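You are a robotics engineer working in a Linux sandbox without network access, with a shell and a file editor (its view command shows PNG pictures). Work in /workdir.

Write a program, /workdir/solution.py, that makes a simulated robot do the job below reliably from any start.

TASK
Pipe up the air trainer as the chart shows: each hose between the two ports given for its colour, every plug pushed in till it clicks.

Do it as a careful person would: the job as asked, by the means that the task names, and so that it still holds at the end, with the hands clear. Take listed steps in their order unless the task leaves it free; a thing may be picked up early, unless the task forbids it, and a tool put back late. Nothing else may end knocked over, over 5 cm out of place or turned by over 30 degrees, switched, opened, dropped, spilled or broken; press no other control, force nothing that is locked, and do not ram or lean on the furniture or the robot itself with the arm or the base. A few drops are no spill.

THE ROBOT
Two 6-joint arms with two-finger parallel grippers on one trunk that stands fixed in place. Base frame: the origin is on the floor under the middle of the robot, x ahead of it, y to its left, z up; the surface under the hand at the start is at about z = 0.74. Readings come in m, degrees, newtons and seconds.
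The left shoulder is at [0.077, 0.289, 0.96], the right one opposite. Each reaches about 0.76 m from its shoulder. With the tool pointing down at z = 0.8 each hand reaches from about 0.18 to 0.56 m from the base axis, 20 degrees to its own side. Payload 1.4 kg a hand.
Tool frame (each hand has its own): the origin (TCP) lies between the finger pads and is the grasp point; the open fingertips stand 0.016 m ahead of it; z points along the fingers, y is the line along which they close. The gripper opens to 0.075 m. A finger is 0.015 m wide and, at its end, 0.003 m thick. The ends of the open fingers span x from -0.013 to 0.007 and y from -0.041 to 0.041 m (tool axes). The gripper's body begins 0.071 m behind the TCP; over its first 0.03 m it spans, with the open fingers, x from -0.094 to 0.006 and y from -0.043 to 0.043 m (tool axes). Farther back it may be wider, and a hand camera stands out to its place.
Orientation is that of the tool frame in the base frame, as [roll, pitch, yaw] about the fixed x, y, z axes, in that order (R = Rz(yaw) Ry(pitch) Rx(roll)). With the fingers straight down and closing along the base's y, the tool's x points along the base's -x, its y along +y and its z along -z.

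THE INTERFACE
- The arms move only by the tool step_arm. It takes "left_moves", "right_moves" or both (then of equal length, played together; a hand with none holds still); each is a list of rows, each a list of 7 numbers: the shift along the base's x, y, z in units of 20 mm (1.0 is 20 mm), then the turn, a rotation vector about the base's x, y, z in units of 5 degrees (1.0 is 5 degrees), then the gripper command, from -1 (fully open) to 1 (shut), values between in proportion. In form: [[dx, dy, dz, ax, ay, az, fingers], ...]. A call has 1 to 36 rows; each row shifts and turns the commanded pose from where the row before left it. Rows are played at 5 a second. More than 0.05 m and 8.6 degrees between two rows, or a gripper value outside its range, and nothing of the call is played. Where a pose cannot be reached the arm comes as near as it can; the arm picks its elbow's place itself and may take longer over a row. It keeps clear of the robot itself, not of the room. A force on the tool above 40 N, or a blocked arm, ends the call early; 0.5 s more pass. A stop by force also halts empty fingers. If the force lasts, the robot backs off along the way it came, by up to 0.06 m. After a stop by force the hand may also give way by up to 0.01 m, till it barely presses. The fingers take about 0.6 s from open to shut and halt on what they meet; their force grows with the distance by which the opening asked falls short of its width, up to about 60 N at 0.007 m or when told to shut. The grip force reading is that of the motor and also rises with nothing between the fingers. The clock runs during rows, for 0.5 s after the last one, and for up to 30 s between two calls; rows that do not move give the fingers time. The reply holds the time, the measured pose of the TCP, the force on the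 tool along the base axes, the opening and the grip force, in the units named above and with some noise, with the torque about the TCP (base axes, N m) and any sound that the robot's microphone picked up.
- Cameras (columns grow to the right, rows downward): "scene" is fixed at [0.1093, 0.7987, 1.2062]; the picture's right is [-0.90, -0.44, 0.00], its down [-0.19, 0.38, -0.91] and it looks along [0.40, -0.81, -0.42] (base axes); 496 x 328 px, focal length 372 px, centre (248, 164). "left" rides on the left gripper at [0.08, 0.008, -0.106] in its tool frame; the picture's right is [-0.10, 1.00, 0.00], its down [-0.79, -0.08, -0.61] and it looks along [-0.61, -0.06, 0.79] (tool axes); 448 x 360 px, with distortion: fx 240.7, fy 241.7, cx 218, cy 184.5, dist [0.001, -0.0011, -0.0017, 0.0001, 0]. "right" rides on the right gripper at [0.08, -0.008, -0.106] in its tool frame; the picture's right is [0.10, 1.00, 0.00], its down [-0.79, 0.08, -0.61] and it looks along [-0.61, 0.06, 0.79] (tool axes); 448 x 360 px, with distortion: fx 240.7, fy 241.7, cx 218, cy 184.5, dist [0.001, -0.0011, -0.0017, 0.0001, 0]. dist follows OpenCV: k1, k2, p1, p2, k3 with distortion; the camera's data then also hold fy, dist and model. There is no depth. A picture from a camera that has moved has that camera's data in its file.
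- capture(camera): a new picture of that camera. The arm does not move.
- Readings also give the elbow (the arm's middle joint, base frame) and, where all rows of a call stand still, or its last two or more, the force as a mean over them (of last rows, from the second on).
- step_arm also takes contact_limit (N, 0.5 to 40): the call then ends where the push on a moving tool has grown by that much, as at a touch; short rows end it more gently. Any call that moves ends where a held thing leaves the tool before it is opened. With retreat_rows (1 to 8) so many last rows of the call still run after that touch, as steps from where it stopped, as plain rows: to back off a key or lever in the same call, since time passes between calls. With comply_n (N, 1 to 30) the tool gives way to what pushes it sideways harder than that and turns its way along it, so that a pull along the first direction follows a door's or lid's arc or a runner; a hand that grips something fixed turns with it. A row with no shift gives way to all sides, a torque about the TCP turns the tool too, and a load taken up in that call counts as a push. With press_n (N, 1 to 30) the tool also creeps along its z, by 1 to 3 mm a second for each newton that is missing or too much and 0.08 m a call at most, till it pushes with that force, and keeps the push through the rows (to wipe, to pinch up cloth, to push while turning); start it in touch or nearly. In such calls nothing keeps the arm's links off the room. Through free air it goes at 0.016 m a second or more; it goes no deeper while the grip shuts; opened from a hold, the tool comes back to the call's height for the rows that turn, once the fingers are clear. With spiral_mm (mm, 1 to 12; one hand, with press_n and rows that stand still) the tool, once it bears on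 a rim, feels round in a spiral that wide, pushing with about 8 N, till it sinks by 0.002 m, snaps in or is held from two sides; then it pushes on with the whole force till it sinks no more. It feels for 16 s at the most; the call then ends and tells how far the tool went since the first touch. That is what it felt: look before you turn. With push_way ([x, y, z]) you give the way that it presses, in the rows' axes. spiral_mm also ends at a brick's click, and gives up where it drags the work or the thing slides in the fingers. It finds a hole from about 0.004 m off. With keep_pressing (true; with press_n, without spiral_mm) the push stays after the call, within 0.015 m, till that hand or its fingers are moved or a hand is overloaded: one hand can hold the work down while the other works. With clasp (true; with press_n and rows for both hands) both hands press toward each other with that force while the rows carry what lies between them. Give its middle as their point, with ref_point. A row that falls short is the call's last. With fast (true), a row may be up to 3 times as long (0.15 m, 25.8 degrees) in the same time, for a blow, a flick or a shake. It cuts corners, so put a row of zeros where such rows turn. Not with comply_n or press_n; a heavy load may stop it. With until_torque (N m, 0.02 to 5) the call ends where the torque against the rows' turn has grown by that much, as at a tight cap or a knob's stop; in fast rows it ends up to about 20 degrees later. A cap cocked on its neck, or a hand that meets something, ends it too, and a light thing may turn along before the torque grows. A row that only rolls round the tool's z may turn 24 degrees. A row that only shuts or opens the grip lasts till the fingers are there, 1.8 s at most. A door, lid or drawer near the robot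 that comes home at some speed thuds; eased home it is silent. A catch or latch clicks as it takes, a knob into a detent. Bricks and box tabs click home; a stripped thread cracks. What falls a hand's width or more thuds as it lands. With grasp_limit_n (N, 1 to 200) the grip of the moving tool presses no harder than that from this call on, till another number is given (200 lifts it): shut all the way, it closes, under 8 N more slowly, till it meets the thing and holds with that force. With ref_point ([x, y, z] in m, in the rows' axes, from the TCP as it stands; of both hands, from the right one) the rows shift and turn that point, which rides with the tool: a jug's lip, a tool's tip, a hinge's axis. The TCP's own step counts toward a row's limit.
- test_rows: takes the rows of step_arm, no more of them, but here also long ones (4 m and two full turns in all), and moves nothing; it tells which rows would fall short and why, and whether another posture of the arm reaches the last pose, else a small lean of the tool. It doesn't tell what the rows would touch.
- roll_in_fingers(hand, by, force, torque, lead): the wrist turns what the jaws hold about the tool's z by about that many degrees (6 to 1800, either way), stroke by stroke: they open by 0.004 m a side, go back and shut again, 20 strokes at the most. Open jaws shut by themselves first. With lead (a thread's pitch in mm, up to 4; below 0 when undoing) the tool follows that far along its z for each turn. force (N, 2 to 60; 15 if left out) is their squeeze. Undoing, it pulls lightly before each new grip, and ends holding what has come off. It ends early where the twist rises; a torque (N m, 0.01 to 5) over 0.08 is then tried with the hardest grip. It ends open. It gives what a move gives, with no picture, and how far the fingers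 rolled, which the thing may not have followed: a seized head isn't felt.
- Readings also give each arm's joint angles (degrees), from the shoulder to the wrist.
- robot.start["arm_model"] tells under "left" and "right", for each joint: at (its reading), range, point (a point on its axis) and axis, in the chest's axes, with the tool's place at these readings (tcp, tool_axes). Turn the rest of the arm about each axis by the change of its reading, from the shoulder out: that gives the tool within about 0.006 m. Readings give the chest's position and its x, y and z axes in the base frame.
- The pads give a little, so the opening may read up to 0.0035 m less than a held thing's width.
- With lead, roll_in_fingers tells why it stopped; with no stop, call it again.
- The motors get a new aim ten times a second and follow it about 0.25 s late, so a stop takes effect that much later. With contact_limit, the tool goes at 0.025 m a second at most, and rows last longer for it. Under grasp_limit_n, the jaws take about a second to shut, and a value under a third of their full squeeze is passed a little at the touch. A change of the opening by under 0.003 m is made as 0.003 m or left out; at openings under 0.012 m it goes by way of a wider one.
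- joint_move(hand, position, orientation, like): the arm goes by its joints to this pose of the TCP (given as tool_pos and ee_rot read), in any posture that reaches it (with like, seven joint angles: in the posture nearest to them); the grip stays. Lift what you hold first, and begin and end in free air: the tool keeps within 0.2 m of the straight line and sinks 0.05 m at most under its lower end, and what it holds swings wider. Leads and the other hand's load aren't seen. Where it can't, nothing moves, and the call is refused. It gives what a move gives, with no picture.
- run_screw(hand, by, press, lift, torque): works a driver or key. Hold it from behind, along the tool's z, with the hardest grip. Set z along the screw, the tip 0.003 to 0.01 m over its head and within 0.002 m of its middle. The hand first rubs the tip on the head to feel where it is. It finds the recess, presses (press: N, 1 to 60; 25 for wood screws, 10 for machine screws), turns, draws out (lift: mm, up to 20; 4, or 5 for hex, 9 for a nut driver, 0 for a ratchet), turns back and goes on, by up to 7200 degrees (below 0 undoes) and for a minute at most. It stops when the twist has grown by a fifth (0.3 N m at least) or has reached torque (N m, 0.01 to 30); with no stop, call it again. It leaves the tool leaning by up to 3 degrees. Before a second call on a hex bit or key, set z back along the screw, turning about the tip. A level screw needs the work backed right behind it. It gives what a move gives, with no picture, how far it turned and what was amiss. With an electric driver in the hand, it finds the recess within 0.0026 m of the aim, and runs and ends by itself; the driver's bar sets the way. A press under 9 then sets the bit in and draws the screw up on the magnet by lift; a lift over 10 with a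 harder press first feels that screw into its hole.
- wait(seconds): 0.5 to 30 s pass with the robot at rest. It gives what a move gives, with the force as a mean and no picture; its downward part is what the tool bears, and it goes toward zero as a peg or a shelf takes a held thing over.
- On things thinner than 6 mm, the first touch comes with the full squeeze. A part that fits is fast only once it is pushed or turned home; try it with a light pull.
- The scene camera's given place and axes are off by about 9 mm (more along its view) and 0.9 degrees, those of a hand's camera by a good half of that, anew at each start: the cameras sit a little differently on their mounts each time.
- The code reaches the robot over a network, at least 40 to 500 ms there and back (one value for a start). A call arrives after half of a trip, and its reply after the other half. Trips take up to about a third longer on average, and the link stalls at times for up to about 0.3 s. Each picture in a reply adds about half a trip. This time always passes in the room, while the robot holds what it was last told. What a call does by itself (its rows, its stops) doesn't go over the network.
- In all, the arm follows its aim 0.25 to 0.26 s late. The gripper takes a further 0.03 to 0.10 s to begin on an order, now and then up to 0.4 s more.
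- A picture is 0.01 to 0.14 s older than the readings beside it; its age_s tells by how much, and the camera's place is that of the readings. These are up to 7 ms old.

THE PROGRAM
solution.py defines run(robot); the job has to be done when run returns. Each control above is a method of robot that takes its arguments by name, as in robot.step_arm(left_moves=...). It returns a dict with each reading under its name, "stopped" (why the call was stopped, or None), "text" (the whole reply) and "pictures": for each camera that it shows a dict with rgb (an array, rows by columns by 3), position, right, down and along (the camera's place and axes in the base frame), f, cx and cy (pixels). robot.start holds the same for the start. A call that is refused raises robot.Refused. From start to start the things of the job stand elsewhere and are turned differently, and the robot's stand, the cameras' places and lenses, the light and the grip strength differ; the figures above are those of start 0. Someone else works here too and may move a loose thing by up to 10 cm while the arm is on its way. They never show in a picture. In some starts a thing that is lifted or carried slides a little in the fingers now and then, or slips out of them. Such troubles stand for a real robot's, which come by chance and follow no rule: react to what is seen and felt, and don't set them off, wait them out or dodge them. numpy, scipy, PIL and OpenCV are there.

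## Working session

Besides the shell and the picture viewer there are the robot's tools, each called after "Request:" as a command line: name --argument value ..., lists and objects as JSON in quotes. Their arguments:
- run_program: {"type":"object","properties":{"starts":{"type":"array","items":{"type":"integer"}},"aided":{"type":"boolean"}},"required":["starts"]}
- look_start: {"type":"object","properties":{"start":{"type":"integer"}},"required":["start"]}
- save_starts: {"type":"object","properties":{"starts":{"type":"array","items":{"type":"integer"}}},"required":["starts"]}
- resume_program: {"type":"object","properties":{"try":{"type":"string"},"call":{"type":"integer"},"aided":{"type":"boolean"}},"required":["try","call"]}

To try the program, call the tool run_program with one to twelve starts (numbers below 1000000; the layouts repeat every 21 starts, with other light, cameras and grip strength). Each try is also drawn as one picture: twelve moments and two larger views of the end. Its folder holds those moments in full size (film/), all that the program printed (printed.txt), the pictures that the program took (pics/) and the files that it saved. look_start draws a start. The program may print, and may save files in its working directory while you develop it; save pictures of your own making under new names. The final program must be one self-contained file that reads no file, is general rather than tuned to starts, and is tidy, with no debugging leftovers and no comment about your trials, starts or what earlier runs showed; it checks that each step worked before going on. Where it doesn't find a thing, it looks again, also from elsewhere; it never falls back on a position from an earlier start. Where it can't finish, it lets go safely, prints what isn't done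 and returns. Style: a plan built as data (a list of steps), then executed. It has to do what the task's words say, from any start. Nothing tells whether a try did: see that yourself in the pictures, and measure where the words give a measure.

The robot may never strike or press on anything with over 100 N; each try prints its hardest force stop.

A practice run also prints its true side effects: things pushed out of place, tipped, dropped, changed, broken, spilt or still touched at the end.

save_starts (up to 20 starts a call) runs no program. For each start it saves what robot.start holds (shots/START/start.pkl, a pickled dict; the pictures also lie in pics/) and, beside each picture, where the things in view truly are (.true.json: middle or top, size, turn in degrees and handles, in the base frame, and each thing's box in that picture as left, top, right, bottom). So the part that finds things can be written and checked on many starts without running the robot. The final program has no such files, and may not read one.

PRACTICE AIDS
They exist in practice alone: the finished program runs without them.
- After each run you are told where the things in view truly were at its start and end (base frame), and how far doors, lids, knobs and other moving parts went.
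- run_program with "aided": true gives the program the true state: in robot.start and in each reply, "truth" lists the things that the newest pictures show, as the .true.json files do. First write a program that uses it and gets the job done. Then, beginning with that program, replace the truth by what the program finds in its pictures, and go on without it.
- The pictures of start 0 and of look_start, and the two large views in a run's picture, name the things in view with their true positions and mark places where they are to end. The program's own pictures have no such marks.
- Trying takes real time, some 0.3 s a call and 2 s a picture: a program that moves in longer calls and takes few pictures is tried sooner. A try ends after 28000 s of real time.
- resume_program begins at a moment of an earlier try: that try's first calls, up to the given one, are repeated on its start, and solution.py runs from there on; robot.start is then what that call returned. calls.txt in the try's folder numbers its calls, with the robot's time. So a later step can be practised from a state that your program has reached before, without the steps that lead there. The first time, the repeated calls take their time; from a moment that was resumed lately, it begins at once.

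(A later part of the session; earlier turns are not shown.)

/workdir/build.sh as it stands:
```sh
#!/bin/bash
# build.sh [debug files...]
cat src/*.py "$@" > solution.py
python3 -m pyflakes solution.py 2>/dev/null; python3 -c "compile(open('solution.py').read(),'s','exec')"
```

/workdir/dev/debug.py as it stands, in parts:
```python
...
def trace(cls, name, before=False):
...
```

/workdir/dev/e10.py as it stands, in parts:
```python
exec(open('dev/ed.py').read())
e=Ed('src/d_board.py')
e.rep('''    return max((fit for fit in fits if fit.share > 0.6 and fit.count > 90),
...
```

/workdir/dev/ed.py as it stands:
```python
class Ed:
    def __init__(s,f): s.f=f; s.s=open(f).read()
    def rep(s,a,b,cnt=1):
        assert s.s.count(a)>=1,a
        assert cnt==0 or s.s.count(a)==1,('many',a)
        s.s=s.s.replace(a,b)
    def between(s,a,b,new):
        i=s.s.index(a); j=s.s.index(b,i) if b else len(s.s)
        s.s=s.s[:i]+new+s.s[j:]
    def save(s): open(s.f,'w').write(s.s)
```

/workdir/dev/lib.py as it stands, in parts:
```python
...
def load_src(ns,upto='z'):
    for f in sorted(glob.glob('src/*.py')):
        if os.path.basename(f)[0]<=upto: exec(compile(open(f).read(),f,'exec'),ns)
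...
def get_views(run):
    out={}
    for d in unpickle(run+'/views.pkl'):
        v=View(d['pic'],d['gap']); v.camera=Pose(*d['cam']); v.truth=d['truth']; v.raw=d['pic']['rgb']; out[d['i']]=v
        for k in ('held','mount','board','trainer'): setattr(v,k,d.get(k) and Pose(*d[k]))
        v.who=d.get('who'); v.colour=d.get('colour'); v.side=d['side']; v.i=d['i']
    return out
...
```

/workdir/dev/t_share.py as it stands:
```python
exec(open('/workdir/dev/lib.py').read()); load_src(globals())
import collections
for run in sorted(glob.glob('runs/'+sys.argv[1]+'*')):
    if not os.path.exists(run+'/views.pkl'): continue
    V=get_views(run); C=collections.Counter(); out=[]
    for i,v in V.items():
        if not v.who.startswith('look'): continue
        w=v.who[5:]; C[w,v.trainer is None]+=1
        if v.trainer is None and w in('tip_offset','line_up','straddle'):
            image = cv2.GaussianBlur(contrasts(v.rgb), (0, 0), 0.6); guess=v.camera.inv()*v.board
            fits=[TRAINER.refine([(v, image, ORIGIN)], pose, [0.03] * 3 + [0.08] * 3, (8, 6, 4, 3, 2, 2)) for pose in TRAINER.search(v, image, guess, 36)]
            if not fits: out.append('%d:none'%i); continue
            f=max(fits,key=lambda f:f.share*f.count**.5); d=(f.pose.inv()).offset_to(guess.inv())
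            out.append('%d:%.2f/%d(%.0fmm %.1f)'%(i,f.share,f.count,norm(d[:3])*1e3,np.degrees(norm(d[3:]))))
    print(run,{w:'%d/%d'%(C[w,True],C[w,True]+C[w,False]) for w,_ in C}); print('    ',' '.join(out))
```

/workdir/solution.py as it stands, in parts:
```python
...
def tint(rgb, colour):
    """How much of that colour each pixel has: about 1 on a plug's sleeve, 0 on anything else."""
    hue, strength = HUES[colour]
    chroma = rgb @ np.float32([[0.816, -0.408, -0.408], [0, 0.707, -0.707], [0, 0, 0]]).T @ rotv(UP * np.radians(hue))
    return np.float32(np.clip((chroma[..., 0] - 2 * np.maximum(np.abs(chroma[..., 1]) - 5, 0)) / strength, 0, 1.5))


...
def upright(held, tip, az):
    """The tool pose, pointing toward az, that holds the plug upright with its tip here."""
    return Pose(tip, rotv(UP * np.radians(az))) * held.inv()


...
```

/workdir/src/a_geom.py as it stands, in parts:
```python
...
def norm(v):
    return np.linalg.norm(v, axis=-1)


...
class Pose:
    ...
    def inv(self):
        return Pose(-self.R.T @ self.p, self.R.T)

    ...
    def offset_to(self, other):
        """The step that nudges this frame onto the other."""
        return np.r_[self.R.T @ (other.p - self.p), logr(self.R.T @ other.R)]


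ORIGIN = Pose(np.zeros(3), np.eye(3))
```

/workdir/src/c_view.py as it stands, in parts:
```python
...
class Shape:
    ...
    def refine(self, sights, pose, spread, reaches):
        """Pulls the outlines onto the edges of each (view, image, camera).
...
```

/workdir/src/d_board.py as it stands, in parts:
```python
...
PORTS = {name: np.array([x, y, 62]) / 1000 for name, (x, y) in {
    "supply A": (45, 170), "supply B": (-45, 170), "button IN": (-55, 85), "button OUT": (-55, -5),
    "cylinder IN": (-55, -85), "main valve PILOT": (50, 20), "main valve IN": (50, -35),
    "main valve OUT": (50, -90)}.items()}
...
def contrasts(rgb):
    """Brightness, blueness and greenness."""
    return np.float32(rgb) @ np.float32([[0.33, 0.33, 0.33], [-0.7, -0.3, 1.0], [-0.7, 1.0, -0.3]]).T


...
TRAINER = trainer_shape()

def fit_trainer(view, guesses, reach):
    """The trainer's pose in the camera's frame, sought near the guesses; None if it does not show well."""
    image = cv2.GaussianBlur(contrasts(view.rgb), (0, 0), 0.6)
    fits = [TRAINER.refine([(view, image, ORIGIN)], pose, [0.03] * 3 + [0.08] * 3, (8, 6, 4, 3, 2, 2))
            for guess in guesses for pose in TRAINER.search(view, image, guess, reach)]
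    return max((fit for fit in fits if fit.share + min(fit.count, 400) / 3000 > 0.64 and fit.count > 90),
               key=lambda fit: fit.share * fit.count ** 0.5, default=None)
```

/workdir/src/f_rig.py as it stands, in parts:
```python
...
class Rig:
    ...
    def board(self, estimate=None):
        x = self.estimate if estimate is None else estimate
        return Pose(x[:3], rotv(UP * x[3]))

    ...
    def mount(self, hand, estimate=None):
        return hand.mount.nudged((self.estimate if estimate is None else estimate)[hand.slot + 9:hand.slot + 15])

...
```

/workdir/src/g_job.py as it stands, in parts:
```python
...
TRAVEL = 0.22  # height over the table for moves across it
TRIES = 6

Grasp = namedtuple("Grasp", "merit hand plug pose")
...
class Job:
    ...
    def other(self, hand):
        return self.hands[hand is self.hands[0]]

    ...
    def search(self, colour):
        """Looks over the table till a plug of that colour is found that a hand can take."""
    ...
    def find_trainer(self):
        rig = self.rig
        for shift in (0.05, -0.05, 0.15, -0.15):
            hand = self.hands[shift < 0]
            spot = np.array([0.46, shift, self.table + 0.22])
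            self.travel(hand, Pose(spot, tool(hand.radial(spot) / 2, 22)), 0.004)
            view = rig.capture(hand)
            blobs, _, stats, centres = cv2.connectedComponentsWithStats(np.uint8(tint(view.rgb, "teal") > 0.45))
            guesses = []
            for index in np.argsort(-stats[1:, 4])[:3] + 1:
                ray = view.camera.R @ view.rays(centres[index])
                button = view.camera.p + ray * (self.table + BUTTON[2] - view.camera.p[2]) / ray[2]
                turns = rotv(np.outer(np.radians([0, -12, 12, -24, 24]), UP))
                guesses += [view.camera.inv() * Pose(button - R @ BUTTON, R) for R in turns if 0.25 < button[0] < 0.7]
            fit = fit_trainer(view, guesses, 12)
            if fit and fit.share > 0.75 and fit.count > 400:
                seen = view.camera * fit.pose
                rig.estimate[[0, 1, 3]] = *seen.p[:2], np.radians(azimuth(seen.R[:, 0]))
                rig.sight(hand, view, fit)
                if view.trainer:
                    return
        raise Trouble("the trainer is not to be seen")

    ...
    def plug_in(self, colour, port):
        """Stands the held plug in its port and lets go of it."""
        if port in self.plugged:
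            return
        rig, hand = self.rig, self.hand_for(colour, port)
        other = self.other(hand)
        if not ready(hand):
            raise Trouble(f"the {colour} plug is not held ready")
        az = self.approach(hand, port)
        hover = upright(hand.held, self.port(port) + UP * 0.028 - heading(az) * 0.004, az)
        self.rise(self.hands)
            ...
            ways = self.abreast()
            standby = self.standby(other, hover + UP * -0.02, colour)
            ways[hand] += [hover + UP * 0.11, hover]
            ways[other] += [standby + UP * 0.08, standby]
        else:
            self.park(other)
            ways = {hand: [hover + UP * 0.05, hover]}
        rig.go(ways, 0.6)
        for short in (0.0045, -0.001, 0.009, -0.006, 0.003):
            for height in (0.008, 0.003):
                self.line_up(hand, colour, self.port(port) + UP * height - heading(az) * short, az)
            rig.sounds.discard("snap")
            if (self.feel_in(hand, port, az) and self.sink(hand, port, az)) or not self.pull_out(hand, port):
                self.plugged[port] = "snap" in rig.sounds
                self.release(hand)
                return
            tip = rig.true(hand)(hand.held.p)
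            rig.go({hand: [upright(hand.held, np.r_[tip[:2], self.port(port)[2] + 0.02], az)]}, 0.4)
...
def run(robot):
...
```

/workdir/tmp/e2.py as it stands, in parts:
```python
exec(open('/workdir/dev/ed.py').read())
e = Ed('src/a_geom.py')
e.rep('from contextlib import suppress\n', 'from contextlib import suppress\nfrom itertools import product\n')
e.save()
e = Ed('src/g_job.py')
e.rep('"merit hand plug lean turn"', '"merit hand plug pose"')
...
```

```bash
cd /workdir && python3 dev/t_share.py 032_start4209 && python3 dev/t_share.py 032_start4210 && python3 dev/t_share.py 031_start3008; cat > dev/t_share2.py <<'E'
import sys,glob,re,numpy as np
from collections import defaultdict
D=defaultdict(list)
for f in sorted(sum((glob.glob('/workdir/runs/%s*/trace.txt'%a) for a in sys.argv[1:]),[])):
    last=None
    for l in open(f):
        w=l.split()
        if len(w)>5 and w[2]=='sight': last=(w[0],float(w[4]),int(w[5]))
        m=re.search(r'< tip_offset \[(\w+) (.*?)\]',l)
        if m and last and last[0]==w[0]: D[m.group(2)].append(last[1:])
for k,v in D.items():
    v=np.array(v); print(k.ljust(18),len(v),'share',np.percentile(v[:,0],[0,1,5,50]).round(2),'count',np.percentile(v[:,1],[0,1,5,50]).round())
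E
python3 dev/t_share2.py 029 031 032
```

```text
runs/032_start4209 {'look': '3/11', 'take_hanging': '0/24', 'line_up': '0/28', 'tip_offset': '18/128', 'straddle': '0/9'}
     307:0.54/135(2mm 0.4) 309:0.51/116(2mm 1.6) 313:0.56/137(3mm 0.4) 316:0.53/129(2mm 0.2) 319:0.56/151(1mm 0.2) 322:0.51/136(2mm 0.1) 328:0.55/124(3mm 0.5) 343:0.50/120(2mm 0.6) 345:0.54/120(2mm 0.6) 347:0.58/144(2mm 0.3) 349:0.54/131(2mm 0.3) 352:0.55/138(1mm 0.4) 355:0.57/147(1mm 0.3) 358:0.58/153(1mm 0.2) 367:0.56/92(2mm 0.8) 378:0.53/171(2mm 0.9) 379:0.53/168(2mm 0.9) 422:0.51/119(2mm 0.2)
runs/032_start4210 {'look': '6/13', 'take_hanging': '0/24', 'line_up': '0/24', 'tip_offset': '3/109', 'straddle': '0/8'}
     390:0.55/86(9mm 2.7) 427:0.78/74(1mm 1.1) 436:0.74/89(3mm 1.5)
runs/031_start3008 {'look': '5/21', 'take_hanging': '0/41', 'line_up': '0/13', 'tip_offset': '5/46', 'straddle': '0/6'}
     257:0.55/183(3mm 0.7) 259:0.58/191(3mm 0.7) 261:0.57/192(2mm 0.2) 262:0.57/192(2mm 0.2) 269:0.58/165(2mm 0.5)
main valve PILOT   392 share [0.77 0.82 0.84 0.91] count [201. 258. 283. 425.]
button OUT         378 share [0.73 0.78 0.8  0.86] count [328. 418. 454. 582.]
main valve IN      413 share [0.59 0.6  0.63 0.74] count [299. 374. 407. 495.]
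supply A           419 share [0.59 0.6  0.66 0.79] count [ 95. 103. 119. 249.]
main valve OUT     324 share [0.59 0.6  0.62 0.7 ] count [437. 457. 482. 562.]
cylinder IN        290 share [0.66 0.69 0.72 0.78] count [240. 247. 261. 293.]
button IN          359 share [0.66 0.69 0.71 0.78] count [166. 182. 227. 295.]
supply B           277 share [0.75 0.76 0.77 0.82] count [537. 553. 573. 636.]
```

```bash
cd /workdir && awk '$1>=262 && $1<=442' runs/032_start4210/trace.txt | grep -v -e sight -e '     push' | cut -c1-170 | head -120
```

```text
269 357s < at_rest [left blue] =  R(373 -31 1192 t12 a58 g13.3) <369 -28 1193 t10> <351 -11 891 t20>
269 357s   hose [345.6, -24.5, 1007.9] [14.0, 8.0, 0.0]
269 357s < side_grasp [left] = [P(363 -9 867 az-138 el19) P(348 -12 900 az-28 el71)] R(373 -31 1192 t12 a58 g13.3) <369 -28 1193 t10> <351 -11 891 t20>
279 367s < at_rest [left blue] =  R(373 -31 1192 t12 a58 g13.3) <369 -28 1193 t10> <351 -11 891 t20>
281 370s < close_on [left] = True L(358 -13 892 t19 a66 g12.9) R(373 -31 1192 t12 a58 g13.6) <369 -28 1193 t10> <351 -10 892 t19>
282 370s < take_hanging  = None L(358 -13 894 t19 a66 g12.9) R(373 -31 1192 t12 a58 g13.6) <369 -28 1193 t10> <351 -10 892 t19>
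282 370s < hand_over  = None L(358 -13 894 t19 a66 g12.9) R(373 -31 1192 t12 a58 g13.6) <369 -28 1193 t10> <351 -10 892 t19>
282 370s > plug_in blue main valve IN
282 370s < approach [right main valve IN] = 68 L(358 -13 894 t19 a66 g12.9) R(373 -31 1192 t12 a58 g13.6) <369 -28 1193 t10> <351 -10 892 t19>
282 370s < standby [left blue] = P(548 183 910 az-25 el66) L(358 -13 894 t19 a66 g12.9) R(373 -31 1192 t12 a58 g13.6) <369 -28 1193 t10> <351 -10 892 t19>
285 376s < line_up [right blue] = None L(554 179 900 t1 a66 g12.9) R(582 -39 834 t0 a58 g13.6) <576 -39 835 t1> <545 180 902 t6>
287 378s < line_up [right blue] = None L(554 179 900 t1 a66 g12.9) R(582 -39 829 t0 a58 g13.6) <576 -40 830 t0> <545 180 902 t6>
288 378s < tip_offset [right main valve IN] = [-2.7, -4.0, 2.8] L(554 179 900 t1 a66 g12.9) R(582 -39 829 t0 a58 g13.6) <576 -40 830 t0> <545 180 902 t6>
290 382s < tip_offset [right main valve IN] = [1.5, -2.9, 0.4] L(554 179 899 t1 a66 g12.9) R(586 -37 826 t1 a58 g13.6) <580 -40 827 t1> <545 180 902 t6>
292 386s < tip_offset [right main valve IN] = [0.5, -3.2, 0.3] L(553 180 899 t1 a66 g12.9) R(585 -38 826 t1 a58 g13.3) <579 -39 827 t1> <545 180 901 t6>
294 390s < tip_offset [right main valve IN] = [0.7, -1.9, 0.4] L(553 180 899 t1 a66 g12.9) R(585 -36 826 t1 a58 g13.3) <579 -38 827 t1> <544 180 901 t6>
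296 394s < tip_offset [right main valve IN] = [1.3, 1.6, -3.1] L(553 180 899 t1 a66 g12.9) R(586 -34 823 t2 a58 g13.3) <579 -35 824 t2> <545 180 901 t6>
296 394s < feel_in [right main valve IN] = True L(553 180 899 t1 a66 g12.9) R(586 -34 823 t2 a58 g13.3) <579 -35 824 t2> <545 180 901 t6>
297 394s < tip_offset [right main valve IN] = [1.2, 1.5, -3.1] L(553 180 899 t1 a66 g12.9) R(585 -33 823 t2 a58 g13.3) <579 -35 824 t2> <545 180 901 t6>
299 399s < push [right] = True L(553 180 898 t1 a66 g12.9) R(587 -35 817 t1 a58 g13.3) <580 -35 818 t1> <544 180 901 t6>
300 399s < tip_offset [right main valve IN] = [1.1, -0.3, -8.3] L(553 180 898 t1 a66 g12.9) R(586 -35 818 t1 a58 g13.3) <580 -35 818 t1> <544 180 901 t6>
302 400s < tip_offset [right main valve IN] = [1.3, 1.3, -8.5] L(553 180 898 t1 a66 g12.9) R(585 -33 818 t2 a58 g13.3) <579 -35 818 t3> <544 180 901 t6>
304 402s < tip_offset [right main valve IN] = [1.0, -0.1, -8.3] L(553 180 898 t1 a66 g12.9) R(586 -36 818 t2 a58 g13.3) <581 -35 818 t2> <544 180 901 t6>
305 403s < sink [right main valve IN] = True L(553 179 898 t1 a66 g12.9) R(584 -33 819 t2 a58 g13.3) <580 -35 818 t1> <544 180 901 t6>
306 404s < release [right] = None L(553 179 898 t1 a66 g12.9) <580 -35 818 t1> <544 180 901 t6>
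306 404s < plug_in  = None L(553 179 898 t1 a66 g12.9) <580 -35 818 t1> <544 180 901 t6>
306 404s > press_home blue main valve IN
313 412s < straddle [right blue main valve IN] = P(583 -35 793 az0 el0) L(553 179 898 t1 a66 g12.9) <580 -35 818 t1> <545 180 900 t6>
314 413s < close_on [right] = True L(553 179 898 t1 a66 g12.9) R(585 -35 818 t0 a30 g13.3) <580 -35 818 t1> <545 180 900 t6>
314 413s < seize [right blue main valve IN] = P(583 -35 793 az0 el0) L(553 179 898 t1 a66 g12.9) R(585 -35 818 t0 a30 g13.3) <580 -35 818 t1> <545 180 900 t6>
316 417s < push [right] = True L(553 179 898 t1 a66 g12.9) R(584 -37 815 t1 a30 g13.3) <580 -35 817 t2> <545 180 900 t6>
317 419s    ! play ['heard: snap'] 
318 421s < push [right] = True L(553 179 898 t1 a66 g12.9) R(584 -37 810 t2 a30 g13.6) <580 -36 813 t2> <544 180 900 t6>
319 422s < release [right] = None L(553 179 898 t1 a66 g12.9) <580 -36 813 t2> <545 180 900 t6>
320 424s < press_home  = None L(553 179 898 t1 a66 g12.9) <580 -36 813 t2> <545 180 900 t6>
320 424s > plug_in blue supply A
320 424s < approach [left supply A] = -40 L(553 179 898 t1 a66 g12.9) <580 -36 813 t2> <545 180 900 t6>
324 430s < line_up [left blue] = None L(574 173 834 t0 a66 g12.9) <580 -35 813 t2> <568 177 833 t5>
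327 433s < line_up [left blue] = None L(575 173 829 t0 a66 g12.9) <580 -35 813 t1> <568 177 828 t5>
328 433s < tip_offset [left supply A] = [-2.2, 3.9, 3.2] L(576 174 830 t0 a66 g12.9) <580 -35 813 t1> <568 177 828 t5>
330 436s < tip_offset [left supply A] = [-5.3, 1.7, -7.5] L(573 172 819 t1 a66 g12.9) <580 -35 813 t1> <566 175 818 t6>
330 436s < feel_in [left supply A] = True L(573 172 819 t1 a66 g12.9) <580 -35 813 t1> <566 175 818 t6>
331 436s < tip_offset [left supply A] = [-4.8, 1.6, -7.0] L(573 172 819 t1 a66 g12.9) <580 -35 813 t1> <566 175 818 t6>
333 441s < push [left] = True L(572 173 817 t0 a66 g12.9) <580 -35 813 t1> <564 175 817 t5>
334 441s < tip_offset [left supply A] = [-5.7, 1.6, -7.8] L(572 172 818 t0 a66 g12.9) <580 -35 813 t1> <564 175 817 t5>
336 445s < push [left] = True L(574 169 819 t3 a66 g12.9) <580 -35 813 t1> <566 174 817 t9>
337 445s < tip_offset [left supply A] = [-4.9, 1.5, -8.1] L(574 170 818 t3 a66 g12.9) <580 -35 813 t1> <566 174 817 t9>
339 446s < tip_offset [left supply A] = [1.3, 8.1, -8.2] L(581 178 818 t4 a66 g12.9) <580 -35 813 t1> <573 181 817 t9>
341 448s < tip_offset [left supply A] = [-5.7, -0.5, -8.0] L(573 167 818 t4 a66 g12.9) <580 -35 813 t1> <565 171 817 t9>
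342 449s < sink [left supply A] = False L(576 174 818 t4 a66 g12.9) <580 -35 813 t1> <567 174 817 t9>
343 449s < tip_offset [left supply A] = [-4.1, 2.1, -8.1] L(575 172 818 t4 a66 g12.9) <580 -35 813 t1> <567 174 817 t9>
345 452s < push [left] = True L(576 170 823 t4 a66 g12.9) <580 -35 813 t1> <569 175 820 t9>
346 452s < tip_offset [left supply A] = [-2.4, 2.0, -5.0] L(577 170 822 t4 a66 g12.9) <580 -35 813 t1> <569 175 820 t9>
348 455s < push [left] = True L(578 170 826 t4 a66 g12.9) <580 -35 813 t1> <570 174 825 t10>
349 455s < tip_offset [left supply A] = [-1.9, 1.8, -0.5] L(578 171 826 t4 a66 g12.9) <580 -35 813 t1> <570 174 825 t10>
349 455s < pull_out [left supply A] = True L(578 171 826 t4 a66 g12.9) <580 -35 813 t1> <570 174 825 t10>
354 460s < line_up [left blue] = None L(581 169 837 t1 a66 g12.9) <580 -35 813 t0> <573 171 837 t5>
358 464s < line_up [left blue] = None L(579 169 829 t0 a66 g12.9) <580 -35 813 t0> <571 173 828 t6>
359 464s < tip_offset [left supply A] = [0.6, -0.3, 2.6] L(579 170 829 t0 a66 g12.9) <580 -35 813 t0> <571 173 828 t6>
361 467s < tip_offset [left supply A] = [3.6, 0.2, 2.4] L(582 169 829 t1 a66 g12.9) <580 -35 813 t0> <575 173 827 t5>
363 471s < tip_offset [left supply A] = [4.7, -0.6, 2.3] L(583 169 829 t2 a66 g12.9) <580 -35 813 t0> <575 172 827 t5>
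365 475s < tip_offset [left supply A] = [3.7, -0.8, 2.3] L(582 168 829 t2 a66 g12.9) <580 -35 813 t0> <575 172 827 t5>
367 479s < tip_offset [left supply A] = [4.1, -3.3, 2.0] L(582 166 829 t2 a66 g12.9) <580 -35 813 t0> <574 170 827 t5>
369 483s < tip_offset [left supply A] = [5.3, -4.8, -0.8] L(583 165 826 t2 a66 g12.9) <580 -35 813 t0> <576 168 824 t5>
371 487s < tip_offset [left supply A] = [6.5, -5.1, -1.8] L(584 165 825 t1 a66 g12.9) <580 -35 813 t0> <576 168 823 t5>
373 491s < tip_offset [left supply A] = [5.8, -4.9, -2.1] L(584 165 824 t1 a66 g12.9) <580 -35 813 t0> <577 168 823 t6>
375 495s < tip_offset [left supply A] = [6.9, -5.2, -2.4] L(584 165 824 t0 a66 g12.9) <580 -35 813 t0> <577 168 823 t6>
377 499s < tip_offset [left supply A] = [8.1, -6.2, -2.9] L(586 164 824 t0 a66 g12.9) <580 -35 813 t0> <578 168 822 t9>
377 499s < feel_in [left supply A] = False L(586 164 824 t0 a66 g12.9) <580 -35 813 t0> <578 168 822 t9>
378 499s < tip_offset [left supply A] = [8.4, -6.3, -2.9] L(586 164 823 t0 a66 g12.9) <580 -35 813 t0> <578 168 822 t9>
380 502s < push [left] = True L(588 165 825 t1 a66 g12.9) <580 -35 813 t0> <578 168 822 t11>
381 502s < tip_offset [left supply A] = [7.5, -6.2, -3.0] L(587 164 824 t1 a66 g12.9) <580 -35 813 t0> <578 168 822 t11>
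383 505s < push [left] = True L(587 164 824 t2 a66 g12.9) <580 -35 813 t0> <579 168 822 t11>
384 505s < tip_offset [left supply A] = [8.6, -6.5, -3.2] L(587 164 823 t2 a66 g12.9) <580 -35 813 t0> <579 168 822 t11>
386 509s < push [left] = True L(588 165 824 t2 a66 g12.9) <580 -35 813 t0> <579 168 822 t11>
387 509s < tip_offset [left supply A] = [8.4, -6.5, -3.1] L(587 164 824 t2 a66 g12.9) <580 -35 813 t0> <579 168 822 t11>
389 513s < push [left] = True L(616 156 873 t1 a66 g12.9) <580 -35 813 t0> <607 161 871 t12>
390 513s < tip_offset [left supply A] = [37.2, -14.3, 47.0] L(616 156 873 t1 a66 g12.9) <580 -35 813 t0> <606 161 870 t12>
390 513s < pull_out [left supply A] = True L(616 156 873 t1 a66 g12.9) <580 -35 813 t0> <606 161 870 t12>
394 518s < line_up [left blue] = None L(572 175 834 t1 a66 g12.9) <580 -35 813 t0> <564 179 831 t11>
398 521s < line_up [left blue] = None L(570 176 827 t0 a66 g12.9) <580 -35 813 t0> <562 180 826 t11>
399 521s < tip_offset [left supply A] = [-7.4, 5.9, 2.4] L(570 176 829 t0 a66 g12.9) <580 -35 813 t0> <562 180 826 t11>
401 525s < tip_offset [left supply A] = [-9.0, 6.9, -6.9] L(569 177 819 t1 a66 g12.9) <580 -35 813 t0> <560 181 817 t12>
401 525s < feel_in [left supply A] = False L(569 177 819 t1 a66 g12.9) <580 -35 813 t0> <560 181 817 t12>
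402 525s < tip_offset [left supply A] = [-9.1, 6.9, -6.9] L(570 177 819 t1 a66 g12.9) <580 -35 813 t0> <560 181 817 t12>
404 528s < push [left] = True L(577 176 828 t0 a66 g12.9) <580 -35 813 t0> <568 181 826 t11>
405 528s < tip_offset [left supply A] = [0.5, 6.6, 2.7] L(578 177 830 t1 a66 g12.9) <580 -35 813 t0> <568 181 825 t11>
405 528s < pull_out [left supply A] = True L(578 177 830 t1 a66 g12.9) <580 -35 813 t0> <568 181 825 t11>
409 532s < line_up [left blue] = None L(583 166 835 t0 a66 g12.9) <580 -35 813 t0> <574 173 833 t11>
412 534s < line_up [left blue] = None L(583 167 829 t0 a66 g12.9) <580 -35 813 t0> <574 172 827 t11>
413 534s < tip_offset [left supply A] = [3.8, -2.5, 3.0] L(583 167 829 t1 a66 g12.9) <580 -35 813 t0> <574 172 827 t11>
415 538s < tip_offset [left supply A] = [9.5, -7.5, 0.0] L(587 163 827 t1 a66 g12.9) <580 -35 813 t0> <578 167 824 t10>
417 542s < tip_offset [left supply A] = [9.3, -7.4, -0.3] L(587 163 826 t1 a66 g12.9) <580 -35 813 t0> <578 167 824 t10>
417 542s < feel_in [left supply A] = True L(587 163 826 t1 a66 g12.9) <580 -35 813 t0> <578 167 824 t10>
418 542s < tip_offset [left supply A] = [9.4, -7.4, -0.3] L(587 163 826 t1 a66 g12.9) <580 -35 813 t0> <578 167 824 t10>
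420 547s < push [left] = True L(587 162 824 t1 a66 g12.9) <580 -35 813 t0> <578 168 822 t10>
421 547s < tip_offset [left supply A] = [9.3, -7.2, -1.8] L(588 163 824 t1 a66 g12.9) <580 -35 813 t0> <578 168 822 t10>
423 551s < push [left] = True L(588 163 824 t4 a66 g12.9) <580 -35 813 t0> <579 168 822 t12>
424 551s < tip_offset [left supply A] = [7.3, -6.0, -2.0] L(587 163 825 t3 a66 g12.9) <580 -35 813 t0> <579 168 822 t12>
426 554s < push [left] = True L(585 164 824 t5 a66 g12.9) <580 -35 813 t0> <577 169 821 t6>
427 554s < tip_offset [left supply A] = [8.9, -7.7, -2.1] L(585 164 824 t5 a66 g12.9) <580 -35 813 t0> <577 169 821 t6>
429 559s < push [left] = True L(586 164 821 t7 a66 g12.9) <580 -35 813 t0> <577 169 821 t6>
430 559s < tip_offset [left supply A] = [5.2, -4.2, -4.9] L(586 164 821 t7 a66 g12.9) <580 -35 813 t0> <577 169 821 t6>
432 564s < push [left] = True L(585 167 821 t10 a66 g12.9) <580 -35 813 t0> <575 170 817 t1>
433 564s < tip_offset [left supply A] = [10.0, -8.1, -6.3] L(585 165 820 t10 a66 g12.9) <580 -35 813 t0> <575 170 817 t1>
435 569s < push [left] = True L(585 162 817 t2 a66 g12.9) <580 -35 813 t0> <576 170 817 t2>
436 569s < tip_offset [left supply A] = [7.6, -8.6, -9.4] L(585 162 817 t2 a66 g12.9) <580 -35 813 t0> <576 170 817 t2>
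438 570s < tip_offset [left supply A] = [8.4, -7.2, -8.6] L(586 164 818 t3 a66 g12.9) <580 -35 813 t0> <576 170 817 t3>
440 572s < tip_offset [left supply A] = [9.1, -6.9, -9.0] L(586 163 818 t2 a66 g12.9) <580 -35 813 t0> <575 169 817 t3>
441 573s < sink [left supply A] = True L(587 165 817 t2 a66 g12.9) <580 -35 813 t0> <576 169 817 t2>
442 575s < release [left] = None  <580 -35 813 t0> <576 169 817 t2>
442 575s < plug_in  = None  <580 -35 813 t0> <576 169 817 t2>
442 575s > press_home blue supply A
```

```bash
cd /workdir && cat dev/feel.py; python3 dev/feel.py 032 | grep -E ' F' | cut -c1-260
```

```text
import sys,glob,re,numpy as np
P={"supply A": (45, 170), "supply B": (-45, 170), "button IN": (-55, 85), "button OUT": (-55, -5),"cylinder IN": (-55, -85), "main valve PILOT": (50, 20), "main valve IN": (50, -35),"main valve OUT": (50, -90)}
for f in sorted(sum((glob.glob('/workdir/runs/%s*/trace.txt'%a) for a in sys.argv[1:]),[])):
    print(f.split('/')[-2]); seq=[]
    for l in open(f):
        m=re.search(r'< approach \[(\w+) (.*?)\] = (\S+)',l)
        if m: side,port,az=m.group(1),m.group(2),np.radians(float(m.group(3))); fw=np.array([np.cos(az),np.sin(az)]); sw=np.array([-fw[1],fw[0]])
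        if '< line_up' in l: seq=[]
        m=re.search(r'< tip_offset .*? = (\[.*?\])',l)
        if m and re.search(side[0].upper()+r'\((\S+) (\S+) (\S+)',l):
            t=np.array(eval(m.group(1))); T=np.array([[float(x) for x in g] for g in re.findall(r'<(\S+) (\S+) (\S+) t',l)])
            ports=np.array([[530+P[port][0],y+P[port][1]] for y in (-50,0,50,100)])
            b=np.array([float(x) for x in re.search(side[0].upper()+r'\((\S+) (\S+) (\S+)',l).groups()])
            tr=T[np.linalg.norm(T-b,axis=1).argmin()][:2] if len(T) else b[:2]; d=tr-ports; d=d[np.linalg.norm(d,axis=1).argmin()]
            k=np.linalg.norm(T-b,axis=1).argmin() if len(T) else 0; tilt=(re.findall(r'<\S+ \S+ \S+ t(\d+)',l)+['0'])[k]
            seq.append('%4.1f,%4.1f%s(%2.0f,%2.0f%s)'%(t[:2]@fw,t[:2]@sw,'v' if t[2]<-1.2 else '^' if t[2]>1.5 else ' ',d@fw,d@sw,' t'+tilt if int(tilt)>4 else ''))
        if '< feel_in' in l: print('  %4s %s %-6s %s'%(l.split()[0],side[0],port[-6:],'T' if 'True' in l else 'F'),' '.join(seq))
   378 l pply A F -9.6,-1.6^(-9,-1 t5) -12.9,-1.3v(-13,-0 t6)
   400 l pply A F  4.9,-0.3^( 6,-0 t5)  9.7, 1.7 (10, 2) 13.5, 2.6v(12, 1) 13.5, 1.2v(12,-0)
   680 r ton IN F -8.9,-8.9v(-4,-8)  6.2,21.8^( 9,21)
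   146 r on OUT F -7.5,-0.2 (-10, 1) -12.9,-1.3v(-14,-1)
   377 l pply A F  0.7, 0.2^(-5,-0 t6)  2.6, 2.5^(-2, 2 t5)  4.0, 2.6^(-1, 2 t5)  3.3, 1.8^(-1, 2 t5)  5.3, 0.1^(-1,-1 t5)  7.1,-0.3 ( 2,-1 t5)  8.3, 0.3v( 2,-1 t5)  7.6,-0.0v( 3,-0 t6)  8.6, 0.5v( 3,-0 t6) 10.2, 0.5v( 4, 0 t9)
   401 l pply A F -9.5,-0.2^(-16,-1 t11) -11.3,-0.5v(-19,-1 t12)
    97 l  PILOT F -5.1, 1.6^(-4, 2) -1.7, 0.8 ( 0, 0)  0.2, 0.7 ( 1, 0)  3.9, 1.5 ( 5, 1)  7.9, 1.0 ( 9,-0)
   118 l  PILOT F  1.8,-0.6^( 3,-1)  3.9, 4.5 ( 4, 4)  4.0, 1.1 ( 6, 1)  5.5, 1.3 ( 6, 0)  8.1,-0.6 ( 9,-1)  9.0,-2.6v(10,-3)
   145 l  PILOT F -8.4, 1.1^(-7, 1) -10.1, 0.7 (-8, 1) -8.1, 3.3 (-6, 4) -8.0, 3.9 (-6, 4) -7.9, 3.2 (-6, 2) -7.6, 3.9 (-6, 2) -7.7, 2.6 (-6, 1 t6) -5.1,-16.4v(-3,-17)
   160 l  PILOT F  6.3, 0.7^( 8, 0)  8.5, 1.3 (10, 1)  8.7,-2.8v(10,-3)
   183 l  PILOT F -2.2,-0.2^(-1,-1) -0.6, 1.2 ( 1, 2) -0.2, 1.4 ( 1, 2)  0.4, 0.8 ( 2, 1)  0.9, 1.0 ( 2, 1)  9.2, 1.9 (10, 1)
   290 l pply A F -4.8,-0.1^(-6,-0 t6)  0.8, 4.2^(-2, 4 t5)  1.6, 1.7 (-1, 1 t5)  2.4, 0.1 (-0,-1 t5)  4.7, 0.3 ( 2,-1 t6)
   293 l pply A F -5.6, 0.8^(-8, 1) -7.3,-3.0v(-9,-3 t6)
```

```bash
cd /workdir && python3 - <<'E'
exec(open('dev/ed.py').read())
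e=Ed('src/d_board.py')
e.between('def fit_trainer',None,'''def fit_trainer(view, guesses, reach):
    """The trainer's pose in the camera's frame, sought near the guesses; None if it does not show well.

    A hose may hide much of it, so less has to show where it is found just as guessed.
    """
    image, fits = cv2.GaussianBlur(contrasts(view.rgb), (0, 0), 0.6), []
    for guess in guesses:
        for pose in TRAINER.search(view, image, guess, reach):
            fit = TRAINER.refine([(view, image, ORIGIN)], pose, [0.03] * 3 + [0.08] * 3, (8, 6, 4, 3, 2, 2))
            as_guessed = norm(guess.inv().offset_to(fit.pose.inv()) / np.repeat([0.006, 0.03], 3)) < 1
            count, share = (70, 0.52) if as_guessed else (90, 0.64)
            if fit.count > count and fit.share + min(fit.count, 400) / 3000 > share:
                fits.append(fit)
    return max(fits, key=lambda fit: fit.share * fit.count ** 0.5, default=None)
''')
e.save()
E
cat > dev/t_marg.py <<'E'
exec(open('/workdir/dev/lib.py').read()); load_src(globals())
from multiprocessing import Pool
def one(run):
    V=get_views(run); out=[]
    for i,v in V.items():
        if v.who.startswith('look') and v.trainer is None:
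            guess=v.camera.inv()*v.board
            f=fit_trainer(v,[guess],36)
            if not f: continue
            d=guess.inv().offset_to(f.pose.inv())
            s='%s %d %s %.2f/%d (%.1fmm %.1f)'%(run[5:],i,v.who,f.share,f.count,norm(d[:3])*1e3,np.degrees(norm(d[3:])))
            if v.held and 'tip_offset' in v.who:
                tip=f.pose.inv()(v.mount.inv()(v.held.p)); P=np.array(list(PORTS.values())); k=norm(P-tip).argmin()
                T=np.array([t['centre'] for t in v.truth if t['name']==v.colour+' hose plug'])
                y0=round(v.board.p[1]/0.05)*0.05; T=T-[.53,y0,.74]-P[k]-[0,0,.025]
                s+=' tip %s true %s'%(((tip-P[k])*1e3).round(1),(T[norm(T).argmin()]*1e3).round())
            out.append(s)
    return out
if __name__=='__main__':
    with Pool(4) as p:
        for r in p.map(one,sorted(glob.glob('runs/032*')+glob.glob('runs/031*'))):
            for s in r: print(s)
E
python3 dev/t_marg.py; head -30 runs/032_start4209/calls.txt | cut -c1-200
```

```text
031_start3001 463 look<take_hanging 0.90/72 (4.2mm 0.4)
031_start3007 169 look<look 0.95/272 (12.0mm 4.4)
031_start3008 257 look<tip_offset 0.55/183 (2.5mm 0.7) tip [-0.6  4.4 -0.4] true [-0.  4. -0.]
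031_start3008 259 look<tip_offset 0.58/191 (2.5mm 0.7) tip [-0.6  0.8 -3.1] true [-0.  0. -3.]
031_start3008 261 look<tip_offset 0.57/192 (2.0mm 0.2) tip [-0.6  1.1 -3.9] true [-0.  0. -4.]
031_start3008 262 look<tip_offset 0.57/192 (2.0mm 0.2) tip [-0.6  1.1 -3.9] true [-0.  0. -4.]
031_start3008 269 look<tip_offset 0.58/165 (2.3mm 0.5) tip [ -0.4   0.8 -10. ] true [ -0.   0. -10.]
031_start3009 295 look<tip_offset 0.83/533 (21.0mm 4.2) tip [ 2.3  7.3 14.7] true [-1.  5. 12.]
031_start3010 292 look<take_hanging 0.95/72 (4.2mm 0.3)
032_start4209 307 look<tip_offset 0.54/135 (2.3mm 0.4) tip [ 0.4  0.8 -8.8] true [-0.  0. -9.]
032_start4209 309 look<tip_offset 0.51/116 (2.2mm 1.6) tip [ 0.3  0.8 -8.9] true [ 1.  1. -9.]
032_start4209 313 look<tip_offset 0.56/137 (3.2mm 0.4) tip [ 0.4  0.8 -8.9] true [-0.  0. -9.]
032_start4209 316 look<tip_offset 0.53/129 (2.4mm 0.2) tip [ 0.5  0.7 -8.9] true [ 1.  0. -9.]
032_start4209 319 look<tip_offset 0.56/151 (1.0mm 0.2) tip [ 0.4  0.8 -8.8] true [ 1.  0. -9.]
032_start4209 322 look<tip_offset 0.51/136 (1.9mm 0.1) tip [ 0.5  0.5 -8.9] true [ 1.  0. -9.]
032_start4209 328 look<tip_offset 0.55/124 (3.4mm 0.5) tip [ 31.2 -13.1  49.7] true [ 32. -14.  50.]
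032_start4209 343 look<tip_offset 0.50/120 (1.7mm 0.6) tip [ 0.9  0.3 -8.8] true [ 1.  0. -9.]
032_start4209 345 look<tip_offset 0.54/120 (2.0mm 0.6) tip [ 0.9  0.2 -8.8] true [ 1.  0. -9.]
032_start4209 347 look<tip_offset 0.58/144 (2.2mm 0.3) tip [ 0.8  0.4 -8.8] true [-0. -1. -9.]
032_start4209 349 look<tip_offset 0.54/131 (1.5mm 0.3) tip [ 0.9  0.4 -8.9] true [ 1.  0. -9.]
032_start4209 352 look<tip_offset 0.55/138 (0.6mm 0.4) tip [ 0.9  0.2 -8.9] true [ 1.  0. -9.]
032_start4209 355 look<tip_offset 0.57/147 (1.0mm 0.3) tip [ 0.9  0.2 -8.9] true [ 1.  0. -9.]
032_start4209 358 look<tip_offset 0.58/153 (1.1mm 0.2) tip [ 1.   0.1 -8.9] true [ 1.  0. -9.]
032_start4209 367 look<tip_offset 0.56/92 (1.8mm 0.8) tip [ 39.8 -16.8  64.6] true [ 38. -17.  64.]
032_start4209 378 look<tip_offset 0.53/171 (2.0mm 0.9) tip [-10.3   8.3  -8.6] true [-10.   8. -10.]
032_start4209 379 look<tip_offset 0.53/168 (2.0mm 0.9) tip [-10.3   8.3  -8.6] true [-10.   8. -10.]
032_start4209 422 look<tip_offset 0.51/119 (2.4mm 0.2) tip [ 2.6 -1.1 -6.5] true [ 1. -1. -8.]
032_start4210 20 look<look 0.97/90 (3.4mm 0.3)
032_start4210 390 look<tip_offset 0.52/84 (2.9mm 0.6) tip [ 38.9 -13.   46.6] true [31. -9. 43.]
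032_start4210 427 look<tip_offset 0.78/74 (1.3mm 1.1) tip [ 9.6 -7.1 -2.4] true [ 2. -1. -6.]
032_start4210 436 look<tip_offset 0.66/80 (1.4mm 1.3) tip [10.3 -6.1 -8.4] true [  1.   0. -10.]
032_start4217 335 look<look 0.79/75 (1.1mm 0.6)
032_start4219 76 look<take_hanging 0.95/88 (3.1mm 0.5)
032_start4220 20 look<look 0.96/77 (2.7mm 0.7)
1 2.0 s step_arm
2 3.9 s step_arm
3 4.1 s capture
4 11.0 s step_arm
5 11.2 s capture
6 13.0 s step_arm
7 14.8 s step_arm
8 15.0 s capture
9 18.1 s step_arm
10 18.3 s capture
11 20.8 s step_arm
12 23.7 s step_arm
13 23.9 s capture
14 25.7 s step_arm
15 27.6 s step_arm
16 27.7 s capture
17 30.8 s step_arm
18 30.9 s capture
19 34.1 s step_arm
20 34.3 s capture
21 36.4 s step_arm
22 37.4 s step_arm
23 38.5 s step_arm
24 40.6 s step_arm
25 42.1 s step_arm
26 50.2 s step_arm
27 52.5 s step_arm
28 53.4 s joint_move
29 59.3 s step_arm
30 62.8 s step_arm
```

```bash
cd /workdir && python3 - <<'E'
exec(open('dev/ed.py').read())
e=Ed('src/g_job.py')
e.rep('''        for short in (0.0045, -0.001, 0.009, -0.006, 0.003):
''','''        for short in SHORT_OF_PORT * (1 if other.held else 2):
''')
e.rep('''TRIES = 6
''','''SHORT_OF_PORT = (0.0045, -0.001, 0.009, -0.006, 0.003)  # where a plug's tip sets out to feel for its port, try by try
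TRIES = 6
''')
e.rep('''        """Stands the held plug in its port and lets go of it."""
''','''        """Stands the held plug in its port and lets go of it; a hose's last plug, hard to take anew, is tried longer."""
''')
e.save()
e=Ed('src/a_geom.py')
e.s='''"""Pipes up the air trainer.

Hose by hose: one hand lifts it by a plug, and each hand in turn takes the plug that hangs from the other,
so that both are held upright. Each plug is felt into its port, gripped anew from above and pushed till
its click is heard. The hands' cameras find the plugs and, by the trainer's known shape, tell how far the
arms' readings are off.
"""
'''+e.s
e.save()
E
./build.sh && awk 'length>120' solution.py; wc -l solution.py; python3 -m pyflakes solution.py; python3 - <<'E'
import re,ast
s=open('/workdir/solution.py').read()
t=ast.parse(s)
names=set()
for n in ast.walk(t):
    if isinstance(n,(ast.FunctionDef,ast.ClassDef)): names.add(n.name)
    if isinstance(n,ast.Name) and isinstance(n.ctx,ast.Store): names.add(n.id)
    if isinstance(n,ast.Attribute) and isinstance(n.ctx,ast.Store): names.add(n.attr)
print([n for n in names if len(re.findall(r'\b%s\b'%n,s))<2])
print(re.findall(r'truth|open\(|debug|pickle',s))
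E
```

```text
        """Stands the held plug in its port and lets go of it; a hose's last plug, hard to take anew, is tried longer."""
1459 solution.py
['run', '__add__', '__mul__', '__call__']
[]
python3.13: No module named pyflakes
```

```bash
cd /workdir && python3 - <<'E'
exec(open('dev/ed.py').read())
e=Ed('src/g_job.py')
e.rep('''"""Stands the held plug in its port and lets go of it; a hose's last plug, hard to take anew, is tried longer."""''','''"""Stands the held plug in its port and lets go; a hose's last plug, hard to take anew, is tried longer."""''')
e.rep('''blobs, _, stats, centres = cv2.connectedComponentsWithStats(np.uint8(tint(view.rgb, "teal") > 0.45))''','''stats, centres = cv2.connectedComponentsWithStats(np.uint8(tint(view.rgb, "teal") > 0.45))[2:]''')
e.save()
E
./build.sh; awk 'length>120' solution.py; python3 - <<'E'
import ast,builtins
s=open('/workdir/solution.py').read(); t=ast.parse(s)
glob={n.id for st in t.body for n in ast.walk(st) if isinstance(n,ast.Name) and isinstance(n.ctx,ast.Store) and not isinstance(st,(ast.FunctionDef,ast.ClassDef))}|{st.name for st in t.body if isinstance(st,(ast.FunctionDef,ast.ClassDef))}|{a.asname or a.name for st in t.body if isinstance(st,(ast.Import,ast.ImportFrom)) for a in st.names}
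def funcs(b):
    for st in b:
        if isinstance(st,ast.FunctionDef): yield st
        if isinstance(st,ast.ClassDef): yield from funcs(st.body)
for f in funcs(t.body):
    st={n.id for n in ast.walk(f) if isinstance(n,ast.Name) and isinstance(n.ctx,ast.Store)}|{a.arg for a in ast.walk(f) if isinstance(a,ast.arg)}|{n.name for n in ast.walk(f) if isinstance(n,(ast.FunctionDef,ast.ExceptHandler)) and n is not f and n.name}
    ld={n.id for n in ast.walk(f) if isinstance(n,ast.Name) and isinstance(n.ctx,ast.Load)}
    if st-ld-{'_','self'}: print('unused',f.name,st-ld)
    if ld-st-glob-set(dir(builtins)): print('undefined',f.name,ld-st-glob-set(dir(builtins)))
E
cp -r src old/src_v8
```

```text
(no output)
```

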